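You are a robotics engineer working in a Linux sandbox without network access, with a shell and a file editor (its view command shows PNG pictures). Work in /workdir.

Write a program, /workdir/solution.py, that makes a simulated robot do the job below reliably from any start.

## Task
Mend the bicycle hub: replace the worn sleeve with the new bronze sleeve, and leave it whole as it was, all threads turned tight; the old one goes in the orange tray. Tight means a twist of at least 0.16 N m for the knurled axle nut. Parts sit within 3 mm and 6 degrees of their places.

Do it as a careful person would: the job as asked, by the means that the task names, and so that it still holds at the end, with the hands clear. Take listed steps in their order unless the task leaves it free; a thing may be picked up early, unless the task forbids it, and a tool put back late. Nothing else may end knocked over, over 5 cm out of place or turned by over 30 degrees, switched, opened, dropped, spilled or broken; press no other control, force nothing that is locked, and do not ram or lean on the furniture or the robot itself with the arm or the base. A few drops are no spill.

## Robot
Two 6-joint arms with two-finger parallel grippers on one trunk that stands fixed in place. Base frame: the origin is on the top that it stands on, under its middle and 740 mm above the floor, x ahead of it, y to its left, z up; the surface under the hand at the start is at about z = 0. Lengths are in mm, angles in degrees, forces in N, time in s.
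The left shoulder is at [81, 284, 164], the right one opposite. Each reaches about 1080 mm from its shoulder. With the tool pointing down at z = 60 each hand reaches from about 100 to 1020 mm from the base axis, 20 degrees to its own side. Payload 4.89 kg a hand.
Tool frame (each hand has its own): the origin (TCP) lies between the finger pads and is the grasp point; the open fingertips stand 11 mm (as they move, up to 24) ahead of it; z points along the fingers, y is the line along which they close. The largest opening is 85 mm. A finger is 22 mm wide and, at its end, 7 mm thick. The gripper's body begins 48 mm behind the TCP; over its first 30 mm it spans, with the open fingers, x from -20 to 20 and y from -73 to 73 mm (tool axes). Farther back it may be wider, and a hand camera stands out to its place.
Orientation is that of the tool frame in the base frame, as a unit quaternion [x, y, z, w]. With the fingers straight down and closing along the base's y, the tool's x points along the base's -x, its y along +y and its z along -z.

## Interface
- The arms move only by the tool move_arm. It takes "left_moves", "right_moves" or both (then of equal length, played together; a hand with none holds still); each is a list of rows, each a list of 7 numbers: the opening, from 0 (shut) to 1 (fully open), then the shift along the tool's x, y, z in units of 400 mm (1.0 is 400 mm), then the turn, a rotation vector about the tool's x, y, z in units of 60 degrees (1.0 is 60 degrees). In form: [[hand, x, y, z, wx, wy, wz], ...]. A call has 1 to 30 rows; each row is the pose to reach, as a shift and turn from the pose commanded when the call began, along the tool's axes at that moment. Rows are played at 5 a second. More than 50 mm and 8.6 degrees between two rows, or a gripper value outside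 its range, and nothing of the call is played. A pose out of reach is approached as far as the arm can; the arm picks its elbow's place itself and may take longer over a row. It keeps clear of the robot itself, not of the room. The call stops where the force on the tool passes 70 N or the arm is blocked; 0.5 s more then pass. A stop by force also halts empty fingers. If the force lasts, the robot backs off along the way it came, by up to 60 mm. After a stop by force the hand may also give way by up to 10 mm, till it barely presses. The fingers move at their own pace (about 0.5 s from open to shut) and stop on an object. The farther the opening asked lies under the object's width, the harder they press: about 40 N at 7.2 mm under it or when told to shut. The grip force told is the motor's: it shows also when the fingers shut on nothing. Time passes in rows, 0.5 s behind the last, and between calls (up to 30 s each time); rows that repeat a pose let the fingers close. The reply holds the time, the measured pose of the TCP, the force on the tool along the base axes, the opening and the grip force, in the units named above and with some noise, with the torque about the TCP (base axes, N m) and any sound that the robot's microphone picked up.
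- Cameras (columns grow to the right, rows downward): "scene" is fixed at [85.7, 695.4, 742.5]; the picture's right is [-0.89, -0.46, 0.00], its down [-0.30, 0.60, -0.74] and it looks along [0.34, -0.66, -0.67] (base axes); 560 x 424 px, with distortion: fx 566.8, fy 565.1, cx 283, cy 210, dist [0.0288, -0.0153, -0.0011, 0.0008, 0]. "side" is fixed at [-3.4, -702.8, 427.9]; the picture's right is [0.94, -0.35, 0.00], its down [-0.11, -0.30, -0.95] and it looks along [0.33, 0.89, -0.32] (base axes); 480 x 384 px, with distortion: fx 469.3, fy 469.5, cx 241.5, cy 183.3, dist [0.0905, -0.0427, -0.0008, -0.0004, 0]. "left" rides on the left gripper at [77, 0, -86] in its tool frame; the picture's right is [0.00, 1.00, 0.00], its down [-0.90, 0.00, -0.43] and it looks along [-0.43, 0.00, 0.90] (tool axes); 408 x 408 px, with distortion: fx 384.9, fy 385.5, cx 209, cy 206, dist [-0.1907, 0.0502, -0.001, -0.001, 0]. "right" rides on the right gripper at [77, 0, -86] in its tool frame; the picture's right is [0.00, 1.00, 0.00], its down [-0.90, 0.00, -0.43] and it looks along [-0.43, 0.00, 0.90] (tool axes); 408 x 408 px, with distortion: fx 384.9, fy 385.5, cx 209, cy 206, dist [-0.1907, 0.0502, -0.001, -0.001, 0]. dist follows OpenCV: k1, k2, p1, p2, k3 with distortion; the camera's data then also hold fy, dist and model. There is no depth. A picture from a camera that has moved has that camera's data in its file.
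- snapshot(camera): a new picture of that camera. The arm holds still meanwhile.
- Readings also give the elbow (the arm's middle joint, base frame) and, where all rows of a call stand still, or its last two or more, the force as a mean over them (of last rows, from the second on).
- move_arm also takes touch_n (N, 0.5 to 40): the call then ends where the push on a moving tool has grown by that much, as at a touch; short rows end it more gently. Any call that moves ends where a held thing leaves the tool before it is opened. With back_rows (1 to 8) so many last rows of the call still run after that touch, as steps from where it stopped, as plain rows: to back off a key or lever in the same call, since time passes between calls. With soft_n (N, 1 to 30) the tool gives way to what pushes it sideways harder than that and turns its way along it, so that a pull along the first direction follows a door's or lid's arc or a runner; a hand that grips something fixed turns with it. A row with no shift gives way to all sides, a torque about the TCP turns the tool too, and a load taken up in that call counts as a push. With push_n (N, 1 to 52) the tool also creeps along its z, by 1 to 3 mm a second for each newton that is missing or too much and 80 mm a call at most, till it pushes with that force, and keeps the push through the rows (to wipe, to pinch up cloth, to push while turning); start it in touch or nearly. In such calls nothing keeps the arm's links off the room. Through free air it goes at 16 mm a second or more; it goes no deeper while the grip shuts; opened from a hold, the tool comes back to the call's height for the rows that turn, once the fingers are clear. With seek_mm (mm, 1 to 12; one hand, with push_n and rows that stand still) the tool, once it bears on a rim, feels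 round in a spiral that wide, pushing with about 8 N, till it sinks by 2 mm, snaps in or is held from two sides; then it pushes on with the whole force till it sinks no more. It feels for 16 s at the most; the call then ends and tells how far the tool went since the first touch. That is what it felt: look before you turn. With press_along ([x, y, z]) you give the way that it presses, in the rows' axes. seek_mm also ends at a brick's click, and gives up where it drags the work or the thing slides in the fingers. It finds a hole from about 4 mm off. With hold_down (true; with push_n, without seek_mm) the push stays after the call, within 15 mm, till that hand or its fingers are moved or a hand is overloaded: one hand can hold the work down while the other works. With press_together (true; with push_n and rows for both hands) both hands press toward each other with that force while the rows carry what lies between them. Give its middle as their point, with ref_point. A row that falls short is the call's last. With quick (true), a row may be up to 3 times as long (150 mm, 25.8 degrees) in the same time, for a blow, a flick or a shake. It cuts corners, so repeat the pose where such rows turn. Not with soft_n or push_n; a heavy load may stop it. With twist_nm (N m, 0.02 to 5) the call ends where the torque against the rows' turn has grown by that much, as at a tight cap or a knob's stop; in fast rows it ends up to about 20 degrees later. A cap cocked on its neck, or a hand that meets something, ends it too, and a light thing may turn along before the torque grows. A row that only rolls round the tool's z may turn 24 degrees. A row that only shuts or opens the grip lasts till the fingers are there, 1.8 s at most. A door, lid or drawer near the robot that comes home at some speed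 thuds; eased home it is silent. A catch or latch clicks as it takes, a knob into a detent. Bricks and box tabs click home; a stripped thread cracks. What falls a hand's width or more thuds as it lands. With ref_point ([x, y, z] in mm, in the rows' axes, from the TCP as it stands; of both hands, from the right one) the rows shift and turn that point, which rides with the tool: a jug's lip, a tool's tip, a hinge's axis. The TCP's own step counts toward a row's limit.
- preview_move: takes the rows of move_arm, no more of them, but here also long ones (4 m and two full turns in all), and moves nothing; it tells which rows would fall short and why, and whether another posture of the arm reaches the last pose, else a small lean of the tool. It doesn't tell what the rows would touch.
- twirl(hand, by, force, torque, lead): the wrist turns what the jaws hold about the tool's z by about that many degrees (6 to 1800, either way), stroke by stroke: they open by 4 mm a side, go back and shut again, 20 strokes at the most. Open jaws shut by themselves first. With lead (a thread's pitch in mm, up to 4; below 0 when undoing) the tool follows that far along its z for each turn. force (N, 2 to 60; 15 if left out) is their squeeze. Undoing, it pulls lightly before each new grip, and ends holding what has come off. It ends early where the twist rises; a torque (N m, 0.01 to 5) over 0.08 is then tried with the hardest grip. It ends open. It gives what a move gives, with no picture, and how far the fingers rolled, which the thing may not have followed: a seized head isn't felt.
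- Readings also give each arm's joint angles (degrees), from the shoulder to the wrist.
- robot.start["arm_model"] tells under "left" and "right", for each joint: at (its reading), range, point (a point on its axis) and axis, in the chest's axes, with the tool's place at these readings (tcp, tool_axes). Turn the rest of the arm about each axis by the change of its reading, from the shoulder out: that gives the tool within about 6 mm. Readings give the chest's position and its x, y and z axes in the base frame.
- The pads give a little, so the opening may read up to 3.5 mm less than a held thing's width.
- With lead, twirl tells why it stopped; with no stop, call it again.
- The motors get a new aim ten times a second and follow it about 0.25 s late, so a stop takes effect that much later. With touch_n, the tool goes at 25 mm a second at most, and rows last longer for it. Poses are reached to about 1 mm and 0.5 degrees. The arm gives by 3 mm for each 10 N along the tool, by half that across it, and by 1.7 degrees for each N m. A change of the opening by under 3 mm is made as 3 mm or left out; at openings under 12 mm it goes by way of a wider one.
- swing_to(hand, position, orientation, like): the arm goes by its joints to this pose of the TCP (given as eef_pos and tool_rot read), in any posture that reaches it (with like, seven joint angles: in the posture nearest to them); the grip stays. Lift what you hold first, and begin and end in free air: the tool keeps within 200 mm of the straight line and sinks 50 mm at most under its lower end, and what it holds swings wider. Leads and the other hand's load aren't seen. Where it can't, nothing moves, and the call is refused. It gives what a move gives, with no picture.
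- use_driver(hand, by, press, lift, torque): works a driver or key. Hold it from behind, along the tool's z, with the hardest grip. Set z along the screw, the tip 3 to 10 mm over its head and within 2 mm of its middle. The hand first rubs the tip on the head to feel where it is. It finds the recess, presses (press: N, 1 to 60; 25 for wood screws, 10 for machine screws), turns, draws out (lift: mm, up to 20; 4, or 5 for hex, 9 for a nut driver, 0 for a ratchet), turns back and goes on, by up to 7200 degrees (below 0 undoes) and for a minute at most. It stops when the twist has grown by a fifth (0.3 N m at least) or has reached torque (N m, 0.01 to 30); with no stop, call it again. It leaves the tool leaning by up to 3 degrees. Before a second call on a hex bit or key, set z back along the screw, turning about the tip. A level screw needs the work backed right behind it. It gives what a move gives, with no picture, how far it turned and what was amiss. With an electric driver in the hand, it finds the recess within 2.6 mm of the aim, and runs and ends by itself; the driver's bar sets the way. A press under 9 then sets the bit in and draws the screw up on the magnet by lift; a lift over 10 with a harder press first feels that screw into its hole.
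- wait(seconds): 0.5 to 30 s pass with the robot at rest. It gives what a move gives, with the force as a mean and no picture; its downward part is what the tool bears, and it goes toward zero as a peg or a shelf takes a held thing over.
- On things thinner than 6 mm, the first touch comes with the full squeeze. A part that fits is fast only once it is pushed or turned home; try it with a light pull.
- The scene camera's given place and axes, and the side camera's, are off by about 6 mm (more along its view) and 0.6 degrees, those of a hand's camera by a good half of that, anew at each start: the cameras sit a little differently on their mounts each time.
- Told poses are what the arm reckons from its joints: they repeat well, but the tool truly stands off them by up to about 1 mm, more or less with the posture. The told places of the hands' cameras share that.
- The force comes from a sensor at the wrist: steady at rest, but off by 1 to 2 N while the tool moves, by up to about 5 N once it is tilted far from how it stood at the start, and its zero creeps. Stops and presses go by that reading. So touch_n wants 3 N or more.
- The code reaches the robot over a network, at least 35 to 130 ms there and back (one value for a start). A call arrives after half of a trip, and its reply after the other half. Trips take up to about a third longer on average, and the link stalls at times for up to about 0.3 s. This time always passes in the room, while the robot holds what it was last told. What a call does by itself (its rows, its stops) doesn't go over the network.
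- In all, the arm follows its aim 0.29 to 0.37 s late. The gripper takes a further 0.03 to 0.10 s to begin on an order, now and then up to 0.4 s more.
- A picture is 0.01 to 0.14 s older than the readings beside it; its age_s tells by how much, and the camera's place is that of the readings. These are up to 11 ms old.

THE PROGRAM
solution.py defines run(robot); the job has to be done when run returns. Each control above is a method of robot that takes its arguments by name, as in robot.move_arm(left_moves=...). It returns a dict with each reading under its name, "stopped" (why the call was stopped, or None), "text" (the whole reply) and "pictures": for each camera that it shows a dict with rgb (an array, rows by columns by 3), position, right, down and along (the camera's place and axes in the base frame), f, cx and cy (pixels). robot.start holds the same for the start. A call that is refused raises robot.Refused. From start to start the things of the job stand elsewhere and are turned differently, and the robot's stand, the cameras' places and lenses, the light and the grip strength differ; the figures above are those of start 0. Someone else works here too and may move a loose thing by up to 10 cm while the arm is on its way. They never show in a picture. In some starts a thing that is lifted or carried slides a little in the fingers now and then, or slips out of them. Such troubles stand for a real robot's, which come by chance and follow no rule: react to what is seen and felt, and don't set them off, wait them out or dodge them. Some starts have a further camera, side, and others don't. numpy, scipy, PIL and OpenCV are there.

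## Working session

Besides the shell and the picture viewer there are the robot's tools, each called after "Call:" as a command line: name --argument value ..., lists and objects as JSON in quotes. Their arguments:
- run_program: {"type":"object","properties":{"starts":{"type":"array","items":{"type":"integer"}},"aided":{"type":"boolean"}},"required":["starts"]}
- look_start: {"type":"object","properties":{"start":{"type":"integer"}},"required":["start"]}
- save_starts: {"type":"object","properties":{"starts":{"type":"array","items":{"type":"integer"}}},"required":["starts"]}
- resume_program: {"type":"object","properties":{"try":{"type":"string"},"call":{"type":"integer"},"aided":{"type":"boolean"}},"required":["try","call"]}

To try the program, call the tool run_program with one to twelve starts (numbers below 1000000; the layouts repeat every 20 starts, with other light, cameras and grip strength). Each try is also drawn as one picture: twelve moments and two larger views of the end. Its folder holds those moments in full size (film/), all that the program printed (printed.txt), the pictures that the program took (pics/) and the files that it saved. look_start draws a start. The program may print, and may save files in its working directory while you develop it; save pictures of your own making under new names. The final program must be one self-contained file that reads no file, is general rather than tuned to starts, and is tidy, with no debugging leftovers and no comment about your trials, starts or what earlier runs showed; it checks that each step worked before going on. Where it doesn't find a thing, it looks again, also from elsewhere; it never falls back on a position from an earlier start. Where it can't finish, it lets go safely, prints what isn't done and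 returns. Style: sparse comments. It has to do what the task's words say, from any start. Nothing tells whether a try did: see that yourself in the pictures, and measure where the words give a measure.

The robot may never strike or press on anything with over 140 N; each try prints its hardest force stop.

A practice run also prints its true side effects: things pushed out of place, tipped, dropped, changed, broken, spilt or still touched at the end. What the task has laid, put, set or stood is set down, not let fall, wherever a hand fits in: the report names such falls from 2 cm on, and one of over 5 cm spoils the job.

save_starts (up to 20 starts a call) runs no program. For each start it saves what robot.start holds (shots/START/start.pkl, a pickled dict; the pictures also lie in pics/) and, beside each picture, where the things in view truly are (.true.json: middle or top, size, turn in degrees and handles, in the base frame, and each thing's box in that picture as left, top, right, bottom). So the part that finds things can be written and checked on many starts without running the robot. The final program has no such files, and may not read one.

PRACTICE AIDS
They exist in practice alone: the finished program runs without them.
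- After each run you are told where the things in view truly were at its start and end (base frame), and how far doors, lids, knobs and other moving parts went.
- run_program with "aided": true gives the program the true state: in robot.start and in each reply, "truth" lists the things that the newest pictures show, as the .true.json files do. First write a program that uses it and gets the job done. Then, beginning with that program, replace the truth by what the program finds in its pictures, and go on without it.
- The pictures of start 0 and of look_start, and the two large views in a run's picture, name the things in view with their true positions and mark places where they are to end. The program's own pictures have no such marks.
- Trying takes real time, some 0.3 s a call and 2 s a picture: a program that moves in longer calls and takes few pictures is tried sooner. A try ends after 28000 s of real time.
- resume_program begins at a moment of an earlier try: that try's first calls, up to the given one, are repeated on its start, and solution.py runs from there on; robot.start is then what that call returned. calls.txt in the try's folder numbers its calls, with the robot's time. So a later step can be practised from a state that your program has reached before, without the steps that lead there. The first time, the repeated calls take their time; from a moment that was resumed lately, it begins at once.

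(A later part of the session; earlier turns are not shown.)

```bash
cd /workdir && sed -n 1200,1616p solution.py
```

```text
            if views[0].lookup(views[0].stray, around).mean() < 0.1:
                break
        return False

    def locate(self, part, views=()):
        for thorough in (False, True):
            if thorough:
                self.withdraw()
            tried = []
            for place in self.guesses(part, () if thorough else views, thorough):
                if sum(norm(place - other) < 15 for other in tried) < 1 + thorough:
                    tried.append(place)
                    if self.inspect(part, place, thorough):
                        return
        raise GiveUp(f'the {part.name} was not found')

    def lose_track(self, part):
        self.last_seen[part], part.centre = part.centre, None

    def confirm(self, part):
        """Check from close by that the part is as believed; its centre as seen now, or None."""
        views = [self.snap()]
        seen = polish(part.shape, views, part.centre, part.axis, 7, True)
        upright = abs(part.axis[2]) > 0.99
        if upright and not part.two_way and not self.bench.on_axle(part):
            if polish(part.shape, views, seen.centre, -part.axis, 5, True).score > seen.score:
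                return None
        if seen.quality > (0.25 if upright else 0.1) and has_colour(part, views, seen):
            return seen.centre if upright or norm(seen.centre - part.centre) > 2.5 else part.centre
        return None

    def gauge(self, just_gripped=False):
        """Follow how far the part that is held by its top has slid in the fingers since it was gripped."""
        arm, hold, views = self.arm, self.held, [self.snap()]
        shape, tool, axis = hold.part.shape, arm.tool, -arm.tool.apply(Z)
        slides = lattice((-2, 0, -2), (2, 0, 2), 0.5) if just_gripped else lattice((-6, 0, -6), (6, 0, 13), 0.5)
        centres = arm.tcp + tool.apply(Z * hold.part.above + slides)
        centre = centres[scores(shape, views, centres, axis, 0.4).argmax()]
        centre = centre + align(shape, views, lambda x: (centre + x, axis, None), np.ones(3))
        offset = tool.inv().apply(centre - arm.tcp)
        clear = sighting(shape, views, centre, axis).quality > 0.25
        if just_gripped:
            self.gauge_bias = (offset - hold.offset) * clear
        elif clear:
            self.held = hold._replace(offset=offset - self.gauge_bias)

    # Handling

    def plan_grip(self, part):
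        """The best free and reachable way to take hold of the part as it lies: (hold, TCP, rotation) or None."""
        if self.bench.on_axle(part):
            return holds(part)[0][1], at(self.bench.hub, part.centre[2] + part.above), orient(0)
        usual, options = self.put_down_yaw.get(part, 0), []
        turns = {tuple(hold.axis): frame(-hold.axis).T for _, hold in holds(part)}
        for axis in (part.axis, -part.axis) if part.two_way else (part.axis,):
            for spin in np.arange(0, 360, 15) + (bearing(axis) if abs(axis[2]) < 0.99 else 0):
                facing = frame(axis) @ orient(spin).as_matrix()
                for cost, hold in holds(part):
                    tool = facing @ turns[tuple(hold.axis)]
                    if -tool[2, 2] > 0.48 and (abs(tool[2, 1]) < 0.3 or hold.angle == 0):
                        cost += (1 + tool[2, 2]) / 2 + abs(tool[2, 1]) + abs(wrap(bearing(-tool[:, 0]) - usual)) / 900
                        options.append((cost, hold, part.centre - tool @ hold.offset, tool))
        options.sort(key=lambda option: option[0])
        refused = []
        for margin, limit in ((12, 1), (1, np.inf)):
            for cost, hold, pos, tool in options:
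                if cost > limit or len(refused) > 30:
                    break
                rot = Rot.from_matrix(tool)
                if any(np.allclose(tool, other) for other in refused) or not self.arm.suits(pos, rot):
                    continue
                if self.grip_is_free(hold, pos, rot, margin):
                    above = pos - rot.apply(Z) * STAND_OFF
                    if self.reaches([(above + Z * 100, rot), (above, rot), (pos, rot), (pos + Z * 100, rot)]):
                        return hold, pos, rot
                    refused.append(tool)
        return None

    def grip_is_free(self, hold, pos, rot, margin):
        hand = hand_model(round(hold.width))
        if (pos[2] + rot.apply(hand[:, :3])[:, 2] - hand[:, 3]).min() < 1:
            return False
        skip = [] if hold.angle else [hold.part]
        back = -rot.apply(Z)
        way = [pos + back * d for d in (0, 12, 25)] + [pos + back * STAND_OFF + Z * up for up in (0, 40, 90)]
        return (self.gaps([(pos, rot)], hold.width + 4, skip).min() > margin
                and self.gaps([(p, rot) for p in way], min(hold.width + 16, 85), skip).min() > margin
                and self.gaps([(pos + Z * up, rot) for up in (15, 40, 80)], hold.width, [hold.part]).min() > margin)

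    def plan_drag(self, part):
        """Where to set the shut fingertips on a part, and the shift towards free space: (TCP, rotation, shift)."""
        skin = part.shape.placed(part.centre, part.axis)
        top = skin[skin[:, 2] > skin[:, 2].max() - 1.5].mean(axis=0)

        def room(shift):
            gaps = [self.bench.distance(skin + shift * share, [part]).min() for share in (0.15, 0.5, 1)]
            return 4 * min(*gaps, 0) + min(gaps[-1], 40) + abs(shift @ part.axis) / 10

        refused = 0
        for shift in sorted((heading(bearing(part.axis) + a) * 35 for a in range(0, 360, 30)), key=room)[:-4:-1]:
            for pitch in (0, 20, -20, 40, -40):
                for yaw in sorted(range(-180, 180, 15), key=abs):
                    rot = orient(yaw) * turn(Y * pitch)
                    pos = top - rot.apply(Z * fingertip(0) - X * 11 * np.sign(pitch))
                    poses = [(p, rot) for p in (pos + Z * 100, pos + Z * 40, pos, pos + shift, pos + shift + Z * 50)]
                    if refused < 15 and self.arm.suits(pos, rot) and self.gaps(poses, 0, [part]).min() > 2:
                        if self.reaches(poses):
                            return pos, rot, shift
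                        refused += 1
        return None

    def drag(self, part):
        """Draw a part that cannot be gripped out of its corner, under a light press of the fingertips."""
        arm, plan = self.arm, self.plan_drag(part)
        if plan:
            pos, rot, shift = plan
            self.travel(pos + Z * 30, rot, 0.1)
            self.touches(pos + Z * 2, 3, 4)
            press = {'push_n': 3, 'press_along': rot.inv().apply(-Z).tolist()}
            arm.line(arm.pos, hold=4, **press)
            arm.line(arm.pos + shift, 3, **press)
            self.line(arm.pos + Z * 45, 10)
        self.lose_track(part)

    def pick(self, part):
        """Try once to take hold of the part."""
        if part.centre is None:
            self.locate(part)
        arm = self.arm
        plan = self.plan_grip(part)
        if plan is None:
            self.drag(part)
            return
        hold, pos, rot = plan
        back = -rot.apply(Z)
        self.travel(pos + back * STAND_OFF, rot, min(hold.width + 16, 85))
        centre = self.confirm(part)
        if centre is None:
            self.lose_track(part)
            return
        if not self.bench.on_axle(part) and norm(centre - part.centre) > 0.1:
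            pos, part.centre = pos + centre - part.centre, centre
            self.line(pos + back * STAND_OFF)
        met = self.touches(pos, 5, 8) and norm(arm.pos - pos) > 2.5
        if not met:
            arm.jaws(0)
        self.lose_track(part)
        if met or abs(arm.width - hold.width) > 4:
            arm.jaws(hold.width + 16)
            self.line(pos + back * STAND_OFF, 10)
            return
        self.held = hold._replace(width=arm.width, offset=hold.offset + arm.tool.inv().apply(pos - arm.tcp) * [1, 0, 1])
        if hold.angle == 0:
            self.gauge(just_gripped=True)

    def plan_place(self, spots):
        """A free and reachable pose in which to let go of the held part: (TCP, rotation, tilt of the part)."""
        hold, refused = self.held, 0
        for _, pitch, height, tilt in stances(hold):
            for spot in spots:
                options = []
                for yaw in range(-180, 180, 15):
                    rot = orient(yaw) * turn(Y * pitch)
                    pos = at(spot - rot.apply(hold.offset), spot[2] + height)
                    back = -rot.apply(Z) * STAND_OFF
                    poses = [(p, rot) for p in (pos, pos + Z * 50, pos + back, pos + back + Z * 60)]
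                    if tilt > 80:
                        poses += self.next_grips(spot, yaw, hold.angle, tilt)
                    if all(self.arm.suits(*pose) for pose in poses):
                        gap = self.gaps(poses, min(hold.width + 16, 85)).min()
                        options.append((abs(yaw) / 20 - min(gap, 30), yaw, gap, poses))
                for _, _, gap, poses in sorted(options)[:3]:
                    if gap > 6 and refused < 30:
                        if self.reaches([(poses[0][0] + Z * 120, poses[0][1]), *poses[:3]]):
                            return *poses[0], tilt
                        refused += 1
        raise Blocked(f'there is no place to put the {hold.part.name} down')

    @staticmethod
    def next_grips(spot, yaw, angle, tilt):
        """Roughly where the hand must be to turn a part on further from where it is about to be laid."""
        return [(spot + Z * 32, orient(yaw) * turn(Y * (-np.copysign(45, angle) if tilt == 90 else 50)))]

    def set_down(self, spots=None):
        """Put the held part down, as near upright as the grip allows."""
        hold, part, arm = self.held, self.held.part, self.arm
        pos, rot, tilt = self.plan_place(spots or self.bench.free_spots(part))
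        self.travel(pos + Z * 30, rot)
        if spots and not self.tray_is_below():
            raise Blocked('the tray has been moved')
        self.touches(pos - Z * 8, 2, 4)
        if arm.pos[2] > pos[2] + 17:
            self.bench.avoided.append(Box(at(pos, 20), 0, (40, 40, 20)))
            raise Blocked('something stands where the part was to go')
        self.release()
        centre = pos + rot.apply(hold.offset)
        if hold.angle == 0:
            part.centre, part.axis = centre, Z
            self.put_down_yaw[part] = yaw_and_lean(rot)[0]
        else:
            self.last_seen[part] = centre

    def tray_is_below(self):
        view, tray = self.snap(), self.bench.tray
        floor = at(tray.centre, 4) + turn(Z * tray.yaw).apply(lattice((-40, -50, 0), (40, 50, 0), 5))
        return is_green(view.lookup(view.hsv, floor[view.shows(floor)])).mean() < 0.1

    def fetch(self, part):
        """End holding the part upright by its top, standing it up first if need be."""
        for _ in range(10):
            if not self.held:
                self.pick(part)
            if self.held and self.held.angle == 0:
                return
            if self.held:
                self.set_down()
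        raise GiveUp(f'the {part.name} could not be picked up')

    # The steps of the job

    def pulls_free(self):
        arm = self.arm
        self.line(arm.pos, hold=1)
        start, force = arm.pos, arm.force[2]
        self.line(start + Z * 3, 1.5, hold=2)
        if force - arm.force[2] < 4:
            return True
        self.line(start)
        return False

    def regrip(self, wrist):
        """Open, wind the wrist to this angle, and grip the nut squarely again."""
        arm, hold, nut = self.arm, self.held, self.held.part
        self.last_seen[nut] = centre = at(self.bench.hub, self.held_centre()[2])
        self.held = None
        arm.jaws(hold.width + 13)
        arm.roll(arm.wrist - wrist)
        if norm(centre + Z * nut.above - arm.pos) > 0.4:
            self.line(centre + Z * nut.above, 4)
        arm.jaws(0)
        if abs(arm.width - nut.width) > 4:
            raise Slipped('the nut is no longer on the axle')
        self.held = hold._replace(offset=Z * (arm.tcp - centre)[2])

    def over_axle(self):
        return norm((self.arm.pos - self.bench.hub)[:2]) < 5

    def unscrew(self, nut):
        arm = self.arm
        for _ in range(14):
            if norm(self.held_centre() - at(self.bench.hub, nut.home)) > 6 and self.pulls_free():
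                self.line(arm.pos + Z * 12, 4)
                self.move(lambda: arm.roll(arm.wrist))
                return
            self.regrip(-165)
            self.move(lambda: arm.roll(arm.wrist - 165, PITCH))
        self.release()
        raise GiveUp('the nut does not come off')

    def take_off(self, part):
        if part.centre is None and not self.held:
            self.locate(part)
            if part.tilt < 5 and part.centre[2] < part.shape.height and self.bench.distance(part.centre, [part]) > 60:
                return
        self.fetch(part)
        if part is self.parts[0] and self.over_axle():
            self.unscrew(part)
        self.set_down()

    def discard(self, part):
        for _ in range(6):
            if self.held:
                self.set_down()
            if part.centre is None:
                self.locate(part)
            views = self.find_tray()
            if not self.bench.in_tray(part.centre):
                self.fetch(part)
                self.set_down([at(self.bench.tray.centre, 4)])
            elif polish(part.shape, views, part.centre, part.axis, 8, True).quality > 0.25:
                return
            else:
                self.lose_track(part)
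        raise GiveUp('the worn sleeve did not stay in the tray')

    def held_centre(self):
        return self.arm.tcp + self.arm.tool.apply(self.held.offset)

    def aim(self, foot, rot=None):
        """The TCP that puts the held part on the hub's axis with its foot at this height."""
        centre = at(self.bench.hub, foot + self.held.part.shape.height / 2)
        return centre - (rot or self.arm.rot).apply(self.held.offset)

    def bring_over_axle(self, part):
        self.fetch(part)
        self.travel(self.aim(AXLE_TOP + 17, orient(0)), orient(0))
        self.gauge()
        self.line(self.aim(AXLE_TOP + 6), 5)

    def is_seated(self, part):
        """Judge from just above the hub whether the part sits in its place."""
        views, home = [self.snap()], at(self.bench.hub, part.home)
        seen = polish(part.shape, views, home, Z, 1, True)
        part.centre, part.axis = home, Z
        return seen.quality > 0.3 and norm(seen.centre - home) < 3 and has_colour(part, views, seen)

    def slide_on(self, part):
        arm = self.arm
        if part.centre is None and not self.held:
            self.locate(part)
            if self.bench.on_axle(part) and abs(part.centre[2] - part.home) < 2.5:
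                return
        self.bring_over_axle(part)
        for attempt in range(6):
            self.touches(arm.pos + Z * (part.home - 4 - self.held_centre()[2]), 3, 6)
            if self.held_centre()[2] > part.home + 2:
                self.gauge()
            if self.held_centre()[2] < part.home + 2.5:
                break
            self.move(lambda: arm.line(arm.pos, hold=2, push_n=8, seek_mm=3 + attempt // 2) or True)
        else:
            self.line(self.aim(AXLE_TOP + 15), 5)
            self.set_down()
            raise Blocked(f'the {part.name} does not go onto the axle')
        self.release()
        if not self.is_seated(part):
            self.lose_track(part)
            raise Slipped(f'the {part.name} does not sit in its place')

    def start_thread(self, nut):
        arm = self.arm
        self.bring_over_axle(nut)
        for press in (1.2, 1.8, 2.4):
            self.line(self.aim(AXLE_TOP + 5), 4)
            self.move(lambda: arm.roll(arm.wrist - 168))
            self.gauge()
            self.line(self.aim(AXLE_TOP + 5), 4)
            self.touches(self.aim(AXLE_TOP - 6), 1.5, 4)
            self.line(arm.pos - Z * press)
            arm.revolve(self.bench.hub, 335, PITCH, twist_nm=0.15)
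            if not self.pulls_free():
                return
        self.line(self.aim(AXLE_TOP + 15), 4)
        self.set_down()
        raise Blocked('the nut does not catch the thread')

    def screw_on(self, nut):
        arm = self.arm
        self.fetch(nut)
        if not self.over_axle() or self.pulls_free():
            self.start_thread(nut)
        for _ in range(12):
            self.regrip(165)
            if not arm.roll(330, PITCH, twist_nm=0.12) and self.tighten():
                break
        else:
            self.release()
            raise GiveUp('the nut does not come tight')
        if self.held_centre()[2] > nut.home + 3:
            self.unscrew(nut)
            raise Blocked('the nut jammed above its place')
        self.release()
        if not self.is_seated(nut):
            self.lose_track(nut)
            raise Slipped('the nut does not sit in its place')

    def tighten(self):
        """Turn the nut on in small steps, feeling its twist; False if it still runs freely."""
        arm, twists = self.arm, []
        self.regrip(60)
        self.line(arm.pos, hold=2)
        slack = arm.twist
        for step in range(25):
            arm.roll(4)
            twists.append(arm.twist - slack)
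            if twists[-1] > FULLY_TIGHT or (step > 8 and max(twists) < 0.1):
                break
        return max(twists) > TIGHT

    def persist(self, step, part):
        for _ in range(8):
            try:
                return step(part)
            except (Slipped, Blocked) as trouble:
                print(f'{trouble}; trying again')
                self.back_off()
        raise GiveUp(f'too much trouble with the {part.name}')

    def let_go(self):
        """Put down whatever is still held, and take the hand clear."""
        try:
            if self.held:
                self.set_down()
        except (Slipped, Blocked, self.robot.Refused):
            if self.held:
                self.arm.line(at(self.arm.pos, 20), 4, touch_n=5)
                self.arm.jaws(self.held.width + 16)
        self.arm.line(at(self.arm.pos, max(self.arm.pos[2], 330)), 15)


def run(robot):
    mechanic = Mechanic(robot)
    nut, sprocket, bearing, shell, worn, new = mechanic.parts
    steps = [(f'take off the {part.name}', mechanic.take_off, part) for part in (nut, sprocket, bearing, shell)]
    steps += [('put the worn sleeve in the tray', mechanic.discard, worn)]
    steps += [(f'fit the {part.name}', mechanic.slide_on, part) for part in (new, shell, bearing, sprocket)]
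    steps += [('screw the axle nut on tight', mechanic.screw_on, nut), ('check the tray', mechanic.discard, worn)]
    try:
        mechanic.park_idle_arm()
        mechanic.survey()
        while steps:
            mechanic.persist(*steps[0][1:])
            steps.pop(0)
        print('The hub is mended and the worn sleeve is in the tray.')
    except (GiveUp, Slipped, Blocked, robot.Refused) as reason:
        print(f'Stopped: {reason}. Not done: ' + '; '.join(step[0] for step in steps) + '.')
    mechanic.let_go()
```

Call:
run_program --starts '[112,113,114,115,116,117,118,119,120,121]' --aided false

```text
start 112: the program ran to its end; ended at 651 s after 396 calls; force stops 0; side effects: none; picture: runs/025_start112/film.png
truly, at the start (base frame, mm): bronze sleeve middle [196.0, 223.0, 18.0], turned 111.0 degrees; hub shell middle [200.0, 97.0, 76.0], turned -90.0 degrees; sprocket middle [200.0, 97.0, 129.0], turned -90.0 degrees; knurled axle nut middle [200.0, 97.0, 147.0], turned -90.0 degrees; orange tray top [235.0, -62.0, 4.0], turned 7.0 degrees; hub leaflet middle [499.0, 110.0, 133.0], turned -107.0 degrees
truly, at the end (base frame, mm): bronze sleeve middle [201.0, 96.0, 72.0], turned 113.0 degrees; hub shell middle [200.0, 97.0, 76.0], turned -90.0 degrees; sprocket middle [201.0, 97.0, 129.0], turned -90.0 degrees; knurled axle nut middle [200.0, 97.0, 147.0], turned 61.0 degrees; worn sleeve middle [237.0, -62.0, 22.0], turned -150.0 degrees; orange tray top [235.0, -62.0, 4.0], turned 7.0 degrees; orange tray middle [235.0, -62.0, 15.0], turned 7.0 degrees; hub leaflet middle [499.0, 110.0, 133.0], turned -107.0 degrees; puncture kit middle [120.0, -930.0, 8.0], turned -6.0 degrees; valve box middle [250.0, -930.0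, 8.0], turned 5.0 degrees
The hub is mended and the worn sleeve is in the tray.

start 113: the program ran to its end; ended at 572 s after 335 calls; force stops 0; side effects: none; picture: runs/025_start113/film.png
truly, at the start (base frame, mm): bronze sleeve middle [266.0, 89.0, 18.0], turned 124.0 degrees; hub shell middle [150.0, 47.0, 76.0], turned -90.0 degrees; sprocket middle [150.0, 47.0, 129.0], turned -90.0 degrees; knurled axle nut middle [150.0, 47.0, 147.0], turned -90.0 degrees; orange tray top [90.0, -154.0, 4.0], turned -104.0 degrees; hub leaflet middle [511.0, -18.0, 133.0], turned -102.0 degrees
truly, at the end (base frame, mm): bronze sleeve middle [150.0, 47.0, 72.0], turned 121.0 degrees; hub shell middle [149.0, 47.0, 76.0], turned -90.0 degrees; sprocket middle [150.0, 46.0, 129.0], turned -90.0 degrees; knurled axle nut middle [150.0, 47.0, 147.0], turned 51.0 degrees; worn sleeve middle [91.0, -154.0, 22.0], turned 45.0 degrees; orange tray top [90.0, -154.0, 4.0], turned -104.0 degrees; orange tray middle [90.0, -154.0, 15.0], turned -104.0 degrees; puncture kit middle [70.0, -980.0, 8.0], turned -6.0 degrees; valve box middle [200.0, -980.0, 8.0], turned 5.0 degrees
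The hub is mended and the worn sleeve is in the tray.

start 114: the program ran to its end; ended at 565 s after 356 calls; force stops 0; side effects: none; picture: runs/025_start114/film.png
truly, at the start (base frame, mm): bronze sleeve middle [371.0, -41.0, 18.0], turned 108.0 degrees; hub shell middle [250.0, 97.0, 76.0], turned -90.0 degrees; sprocket middle [250.0, 97.0, 129.0], turned -90.0 degrees; knurled axle nut middle [250.0, 97.0, 147.0], turned -90.0 degrees; orange tray top [154.0, -54.0, 4.0], turned -173.0 degrees; hub leaflet middle [591.0, 60.0, 133.0], turned -94.0 degrees
truly, at the end (base frame, mm): bronze sleeve middle [250.0, 98.0, 72.0], turned 109.0 degrees; hub shell middle [249.0, 98.0, 76.0], turned -90.0 degrees; sprocket middle [249.0, 98.0, 129.0], turned -90.0 degrees; knurled axle nut middle [250.0, 97.0, 147.0], turned 67.0 degrees; worn sleeve middle [155.0, -54.0, 22.0], turned -150.0 degrees; orange tray top [154.0, -54.0, 4.0], turned -173.0 degrees; orange tray middle [154.0, -54.0, 15.0], turned -173.0 degrees; puncture kit middle [170.0, -930.0, 8.0], turned -6.0 degrees
The hub is mended and the worn sleeve is in the tray.

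start 115: the program ran to its end; ended at 594 s after 360 calls; force stops 0; side effects: none; picture: runs/025_start115/film.png
truly, at the start (base frame, mm): bronze sleeve middle [165.0, 170.0, 18.0], turned -33.0 degrees; hub shell middle [250.0, 147.0, 76.0], turned -90.0 degrees; sprocket middle [250.0, 147.0, 129.0], turned -90.0 degrees; knurled axle nut middle [250.0, 147.0, 147.0], turned -90.0 degrees; orange tray top [250.0, -153.0, 4.0], turned -90.0 degrees; hub leaflet middle [535.0, 175.0, 133.0], turned -101.0 degrees
truly, at the end (base frame, mm): bronze sleeve middle [250.0, 148.0, 72.0], turned -31.0 degrees; hub shell middle [250.0, 147.0, 76.0], turned -90.0 degrees; sprocket middle [250.0, 146.0, 129.0], turned -90.0 degrees; knurled axle nut middle [250.0, 147.0, 147.0], turned 66.0 degrees; worn sleeve middle [252.0, -153.0, 22.0], turned -90.0 degrees; orange tray top [250.0, -153.0, 4.0], turned -90.0 degrees; orange tray middle [250.0, -153.0, 15.0], turned -90.0 degrees; puncture kit middle [170.0, -880.0, 8.0], turned -6.0 degrees
The hub is mended and the worn sleeve is in the tray.

start 116: the program ran to its end; ended at 599 s after 338 calls; force stops 0; side effects: none; picture: runs/025_start116/film.png
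truly, at the start (base frame, mm): bronze sleeve middle [169.0, 20.0, 18.0], turned -96.0 degrees; hub shell middle [250.0, 147.0, 76.0], turned -90.0 degrees; sprocket middle [250.0, 147.0, 129.0], turned -90.0 degrees; knurled axle nut middle [250.0, 147.0, 147.0], turned -90.0 degrees; orange tray top [250.0, -153.0, 4.0], turned -90.0 degrees; hub leaflet middle [521.0, 266.0, 133.0], turned -86.0 degrees; orange tray middle [250.0, -153.0, 15.0], turned -90.0 degrees
truly, at the end (base frame, mm): hub shell middle [249.0, 147.0, 76.0], turned -90.0 degrees; sprocket middle [251.0, 147.0, 129.0], turned -90.0 degrees; knurled axle nut middle [250.0, 147.0, 147.0], turned 99.0 degrees; worn sleeve middle [251.0, -153.0, 22.0], turned -90.0 degrees; orange tray top [250.0, -153.0, 4.0], turned -90.0 degrees; orange tray middle [250.0, -153.0, 15.0], turned -90.0 degrees; puncture kit middle [170.0, -880.0, 8.0], turned -6.0 degrees
The hub is mended and the worn sleeve is in the tray.

start 117: the program ran to its end; ended at 555 s after 338 calls; force stops 0; side effects: none; picture: runs/025_start117/film.png
truly, at the start (base frame, mm): bronze sleeve middle [228.0, -24.0, 18.0], turned -84.0 degrees; hub shell middle [250.0, 147.0, 76.0], turned -90.0 degrees; sprocket middle [250.0, 147.0, 129.0], turned -90.0 degrees; knurled axle nut middle [250.0, 147.0, 147.0], turned -90.0 degrees; orange tray top [250.0, -153.0, 4.0], turned -90.0 degrees; hub leaflet middle [597.0, 177.0, 133.0], turned -80.0 degrees
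truly, at the end (base frame, mm): hub shell middle [250.0, 147.0, 76.0], turned -90.0 degrees; sprocket middle [249.0, 147.0, 129.0], turned -90.0 degrees; knurled axle nut middle [250.0, 147.0, 147.0], turned 66.0 degrees; worn sleeve middle [251.0, -154.0, 22.0], turned -90.0 degrees; orange tray top [250.0, -153.0, 4.0], turned -90.0 degrees; orange tray middle [250.0, -153.0, 15.0], turned -90.0 degrees; puncture kit middle [170.0, -880.0, 8.0], turned -6.0 degrees
The hub is mended and the worn sleeve is in the tray.

start 118: the program ran to its end; ended at 592 s after 360 calls; force stops 0; side effects: none; picture: runs/025_start118/film.png
truly, at the start (base frame, mm): bronze sleeve middle [361.0, 116.0, 18.0], turned -169.0 degrees; hub shell middle [250.0, 147.0, 76.0], turned -90.0 degrees; sprocket middle [250.0, 147.0, 129.0], turned -90.0 degrees; knurled axle nut middle [250.0, 147.0, 147.0], turned -90.0 degrees; orange tray top [250.0, -153.0, 4.0], turned -90.0 degrees; hub leaflet middle [583.0, 89.0, 133.0], turned -81.0 degrees
truly, at the end (base frame, mm): bronze sleeve middle [250.0, 146.0, 72.0], turned 179.0 degrees; hub shell middle [250.0, 146.0, 76.0], turned -93.0 degrees; sprocket middle [250.0, 146.0, 129.0], turned -90.0 degrees; knurled axle nut middle [250.0, 147.0, 147.0], turned 52.0 degrees; worn sleeve middle [251.0, -154.0, 22.0], turned -90.0 degrees; orange tray top [250.0, -153.0, 4.0], turned -90.0 degrees; orange tray middle [250.0, -153.0, 15.0], turned -90.0 degrees; puncture kit middle [170.0, -880.0, 8.0], turned -6.0 degrees
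The hub is mended and the worn sleeve is in the tray.

start 119: the program ran to its end; ended at 665 s after 404 calls; force stops 0; side effects: none; picture: runs/025_start119/film.png
truly, at the start (base frame, mm): bronze sleeve middle [96.0, 21.0, 18.0], turned -170.0 degrees; hub shell middle [250.0, 147.0, 76.0], turned -90.0 degrees; sealed bearing middle [250.0, 147.0, 113.0], turned -90.0 degrees; sprocket middle [250.0, 147.0, 129.0], turned -90.0 degrees; knurled axle nut middle [250.0, 147.0, 147.0], turned -90.0 degrees; orange tray top [250.0, -153.0, 4.0], turned -90.0 degrees; hub leaflet middle [492.0, 209.0, 133.0], turned -72.0 degrees
truly, at the end (base frame, mm): bronze sleeve middle [250.0, 147.0, 72.0], turned 1.0 degrees; hub shell middle [249.0, 147.0, 76.0], turned -90.0 degrees; sealed bearing middle [250.0, 147.0, 113.0], turned -89.0 degrees; sprocket middle [251.0, 147.0, 129.0], turned -90.0 degrees; knurled axle nut middle [250.0, 147.0, 147.0], turned 62.0 degrees; worn sleeve middle [251.0, -153.0, 22.0], turned -90.0 degrees; orange tray top [250.0, -153.0, 4.0], turned -90.0 degrees; orange tray middle [250.0, -153.0, 15.0], turned -90.0 degrees; puncture kit middle [170.0, -880.0, 8.0], turned -6.0 degrees
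the worn sleeve slipped out of the fingers; trying again
the bearing slipped out of the fingers; trying again
The hub is mended and the worn sleeve is in the tray.

start 120: the program ran to its end; ended at 557 s after 336 calls; force stops 0; side effects: none; picture: runs/025_start120/film.png
truly, at the start (base frame, mm): bronze sleeve middle [200.0, 27.0, 18.0], turned -47.0 degrees; hub shell middle [250.0, 147.0, 76.0], turned -90.0 degrees; sprocket middle [250.0, 147.0, 129.0], turned -90.0 degrees; knurled axle nut middle [250.0, 147.0, 147.0], turned -90.0 degrees; orange tray top [250.0, -153.0, 4.0], turned -90.0 degrees; hub leaflet middle [487.0, 104.0, 133.0], turned -74.0 degrees
truly, at the end (base frame, mm): bronze sleeve middle [251.0, 146.0, 72.0], turned -58.0 degrees; hub shell middle [250.0, 147.0, 76.0], turned -90.0 degrees; sprocket middle [249.0, 147.0, 129.0], turned -90.0 degrees; knurled axle nut middle [250.0, 147.0, 147.0], turned 50.0 degrees; worn sleeve middle [251.0, -154.0, 22.0], turned -90.0 degrees; orange tray top [250.0, -153.0, 4.0], turned -90.0 degrees; orange tray middle [250.0, -153.0, 15.0], turned -90.0 degrees; hub leaflet middle [487.0, 104.0, 133.0], turned -74.0 degrees; puncture kit middle [170.0, -880.0, 8.0], turned -6.0 degrees
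The hub is mended and the worn sleeve is in the tray.

start 121: the program ran to its end; ended at 573 s after 336 calls; force stops 0; side effects: none; picture: runs/025_start121/film.png
truly, at the start (base frame, mm): bronze sleeve middle [350.0, 138.0, 18.0], turned -20.0 degrees; hub shell middle [250.0, 147.0, 76.0], turned -90.0 degrees; sprocket middle [250.0, 147.0, 129.0], turned -90.0 degrees; knurled axle nut middle [250.0, 147.0, 147.0], turned -90.0 degrees; orange tray top [250.0, -153.0, 4.0], turned -90.0 degrees; hub leaflet middle [557.0, 232.0, 133.0], turned -81.0 degrees
truly, at the end (base frame, mm): bronze sleeve middle [250.0, 147.0, 72.0], turned 150.0 degrees; hub shell middle [249.0, 147.0, 76.0], turned -90.0 degrees; sprocket middle [250.0, 146.0, 129.0], turned -90.0 degrees; knurled axle nut middle [250.0, 147.0, 147.0], turned 62.0 degrees; worn sleeve middle [252.0, -154.0, 22.0], turned -90.0 degrees; orange tray top [250.0, -153.0, 4.0], turned -90.0 degrees; orange tray middle [250.0, -153.0, 15.0], turned -90.0 degrees; puncture kit middle [170.0, -880.0, 8.0], turned -6.0 degrees
The hub is mended and the worn sleeve is in the tray.
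```

View /workdir/runs/025_start116/film.png

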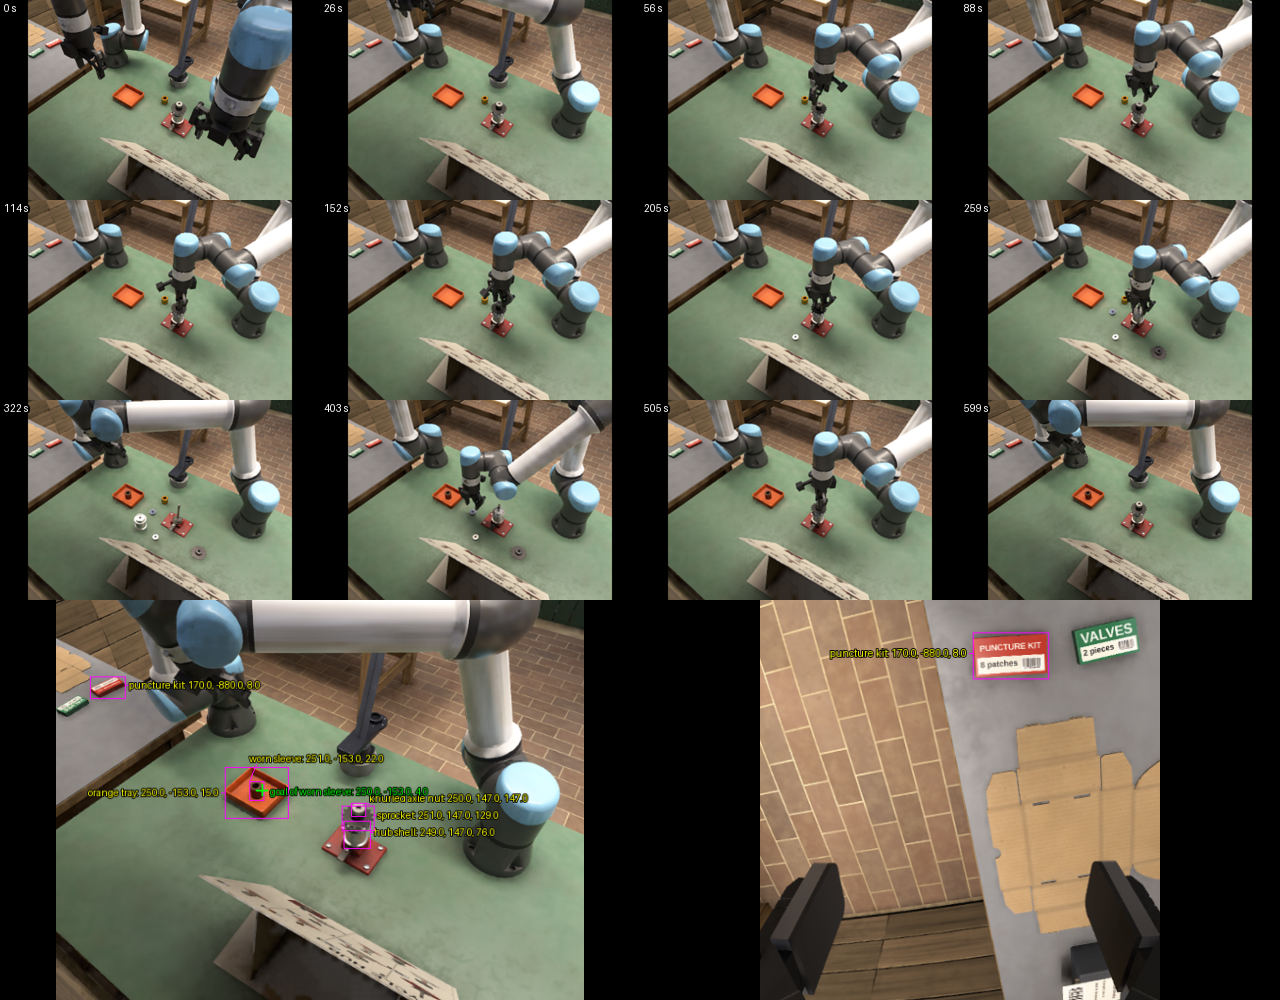

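View /workdir/runs/025_start117/film.png

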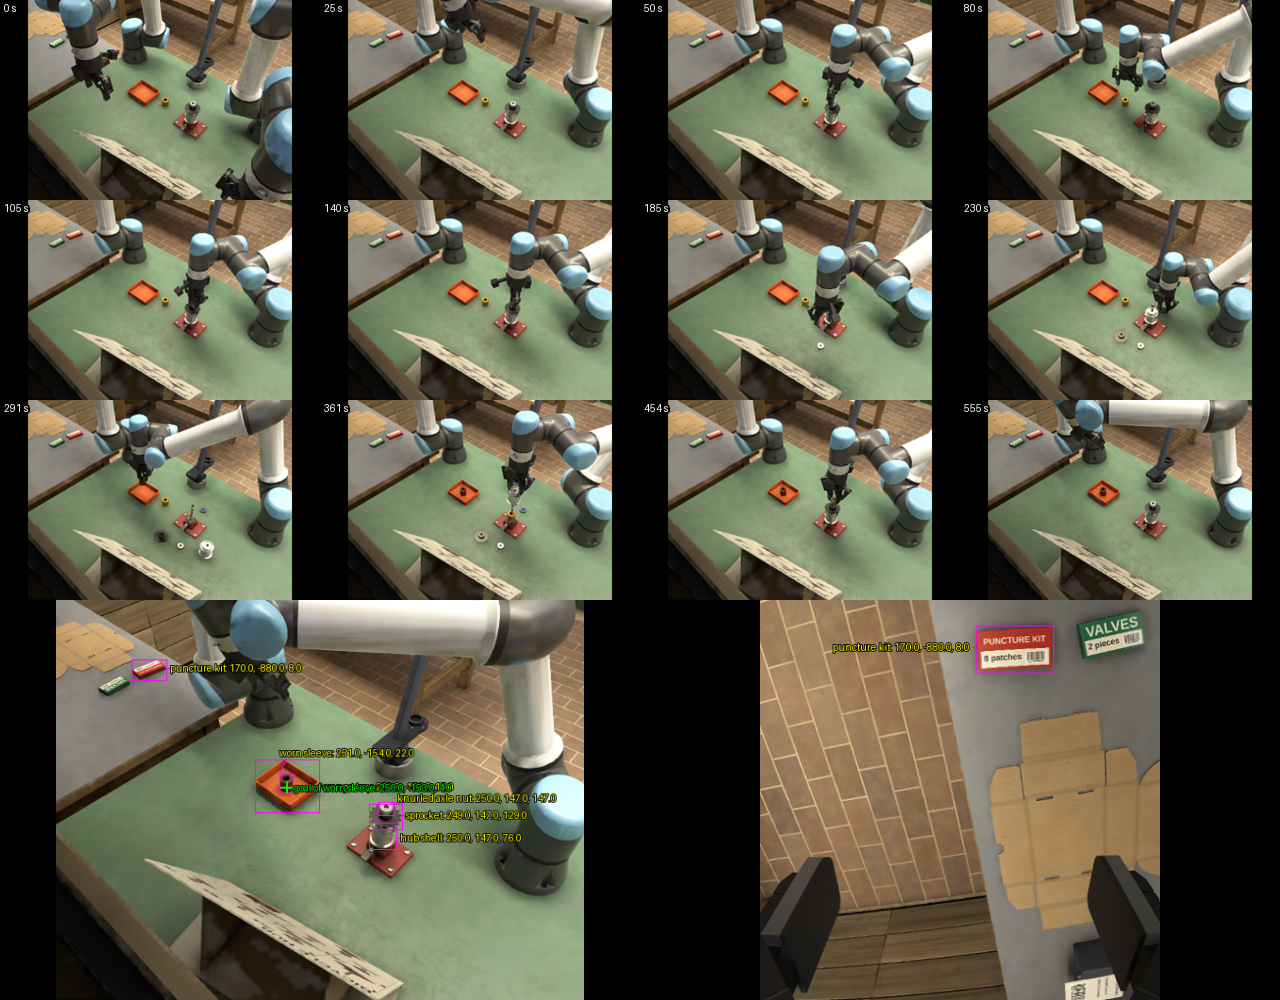

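View /workdir/runs/025_start119/film.png

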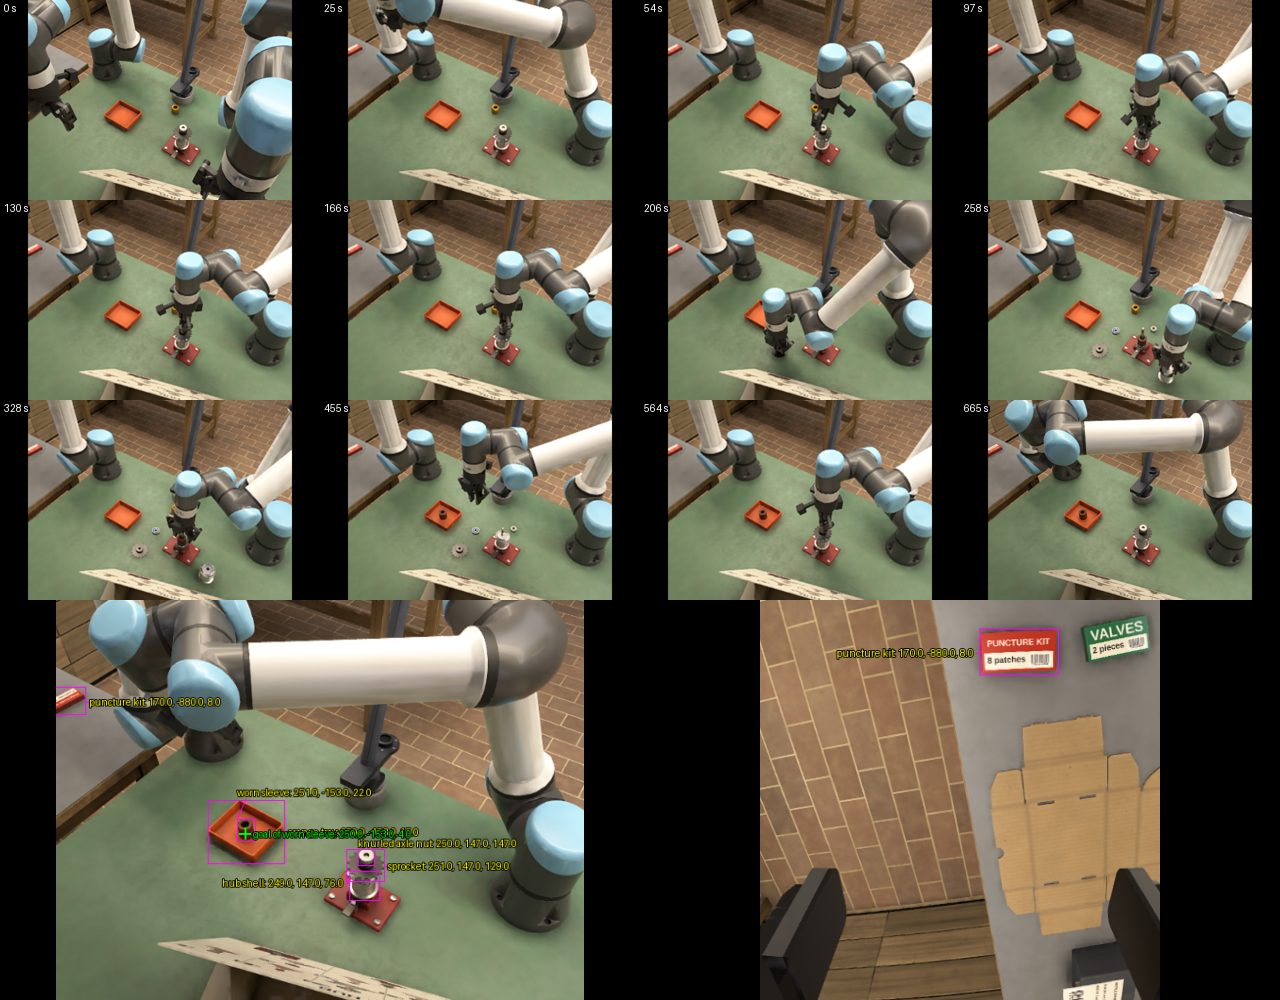

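```bash
cd /workdir && ls runs/025_start116 runs/025_start116/pics | head -90; tail -40 runs/025_start116/calls.txt | cut -c1-220
```

```text
runs/025_start116:
calls.txt
film
film.png
pics
printed.txt
solution.py

runs/025_start116/pics:
000_left.json
000_left.png
000_right.json
000_right.png
000_scene.json
000_scene.png
000_side.json
000_side.png
010_left.json
010_left.png
015_left.json
015_left.png
019_left.json
019_left.png
025_left.json
025_left.png
031_left.json
031_left.png
035_left.json
035_left.png
042_left.json
042_left.png
048_left.json
048_left.png
053_left.json
053_left.png
057_left.json
057_left.png
064_left.json
064_left.png
071_left.json
071_left.png
076_left.json
076_left.png
080_left.json
080_left.png
140_left.json
140_left.png
144_left.json
144_left.png
158_left.json
158_left.png
162_left.json
162_left.png
176_left.json
176_left.png
180_left.json
180_left.png
194_left.json
194_left.png
200_left.json
200_left.png
203_left.json
203_left.png
210_left.json
210_left.png
218_left.json
218_left.png
225_left.json
225_left.png
229_left.json
229_left.png
234_left.json
234_left.png
241_left.json
241_left.png
247_left.json
247_left.png
251_left.json
251_left.png
256_left.json
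256_left.png
262_left.json
262_left.png
269_left.json
269_left.png
273_left.json
273_left.png
277_left.json
277_left.png
282_left.json
299 524.0 s move_arm
300 527.8 s move_arm
301 529.0 s move_arm
302 533.6 s move_arm
303 534.8 s move_arm
304 538.6 s move_arm
305 540.5 s move_arm
306 544.7 s move_arm
307 545.9 s move_arm
308 549.8 s move_arm
309 551.0 s move_arm
310 555.2 s move_arm
311 556.4 s move_arm
312 560.2 s move_arm
313 562.1 s move_arm
314 565.9 s move_arm
315 567.1 s move_arm
316 571.0 s move_arm
317 572.0 s move_arm
318 573.2 s move_arm
319 576.1 s move_arm
320 577.3 s move_arm
321 578.8 s move_arm
322 579.9 s move_arm
323 581.2 s move_arm
324 582.7 s move_arm
325 583.7 s move_arm
326 584.7 s move_arm
327 585.7 s move_arm
328 586.7 s move_arm
329 587.7 s move_arm
330 588.9 s move_arm
331 590.8 s move_arm
332 590.9 s snapshot
333 591.3 s preview_move
334 591.5 s preview_move
335 593.5 s move_arm
336 597.5 s move_arm
337 597.6 s snapshot
338 599.2 s move_arm
```

```bash
cd /workdir && rm -f tmp/a.png tmp/b.png && python - <<'E'
import glob, cv2, numpy as np, os
ims=[]
for s in range(112,122):
    fs=sorted(glob.glob(f'runs/025_start{s}/film/*'))
    if s==112: print([os.path.basename(f) for f in fs])
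    fs=[f for f in fs if 'scene' in f] or fs
    im=cv2.imread(fs[-1]); im=cv2.resize(im,(420,318)); cv2.putText(im,str(s),(5,20),0,0.7,(0,255,255),2); ims.append(im)
ims+= [np.zeros_like(ims[0])]*2
cv2.imwrite('tmp/a.png',np.vstack([np.hstack(ims[i:i+4]) for i in (0,4,8)]))
def tile(paths):
    out=[]
    for p in paths:
        im=cv2.resize(cv2.imread(p),(240,240)); cv2.putText(im,p.split('/')[1][-3:]+' '+os.path.basename(p)[:3],(3,16),0,0.5,(0,255,255),2); out.append(im)
    while len(out)%7: out.append(np.zeros_like(out[0]))
    return np.vstack([np.hstack(out[i:i+7]) for i in range(0,len(out),7)])
a=[p for p in sorted(glob.glob('runs/025_start116/pics/*_left.png')) if 225<=int(os.path.basename(p)[:3])<=262]
b=[p for p in sorted(glob.glob('runs/025_start119/pics/*_left.png')) if 200<=int(os.path.basename(p)[:3])<=335]
cv2.imwrite('tmp/b.png',tile(a[:7]+b))
E
cmp solution.py runs/025_start116/solution.py && echo same; cat runs/025_start119/printed.txt
```

```text
['00_0s.png', '01_26s.png', '02_65s.png', '03_92s.png', '04_121s.png', '05_156s.png', '06_208s.png', '07_260s.png', '08_331s.png', '09_413s.png', '10_542s.png', '11_651s.png']
same
the worn sleeve slipped out of the fingers; trying again
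the bearing slipped out of the fingers; trying again
The hub is mended and the worn sleeve is in the tray.
```

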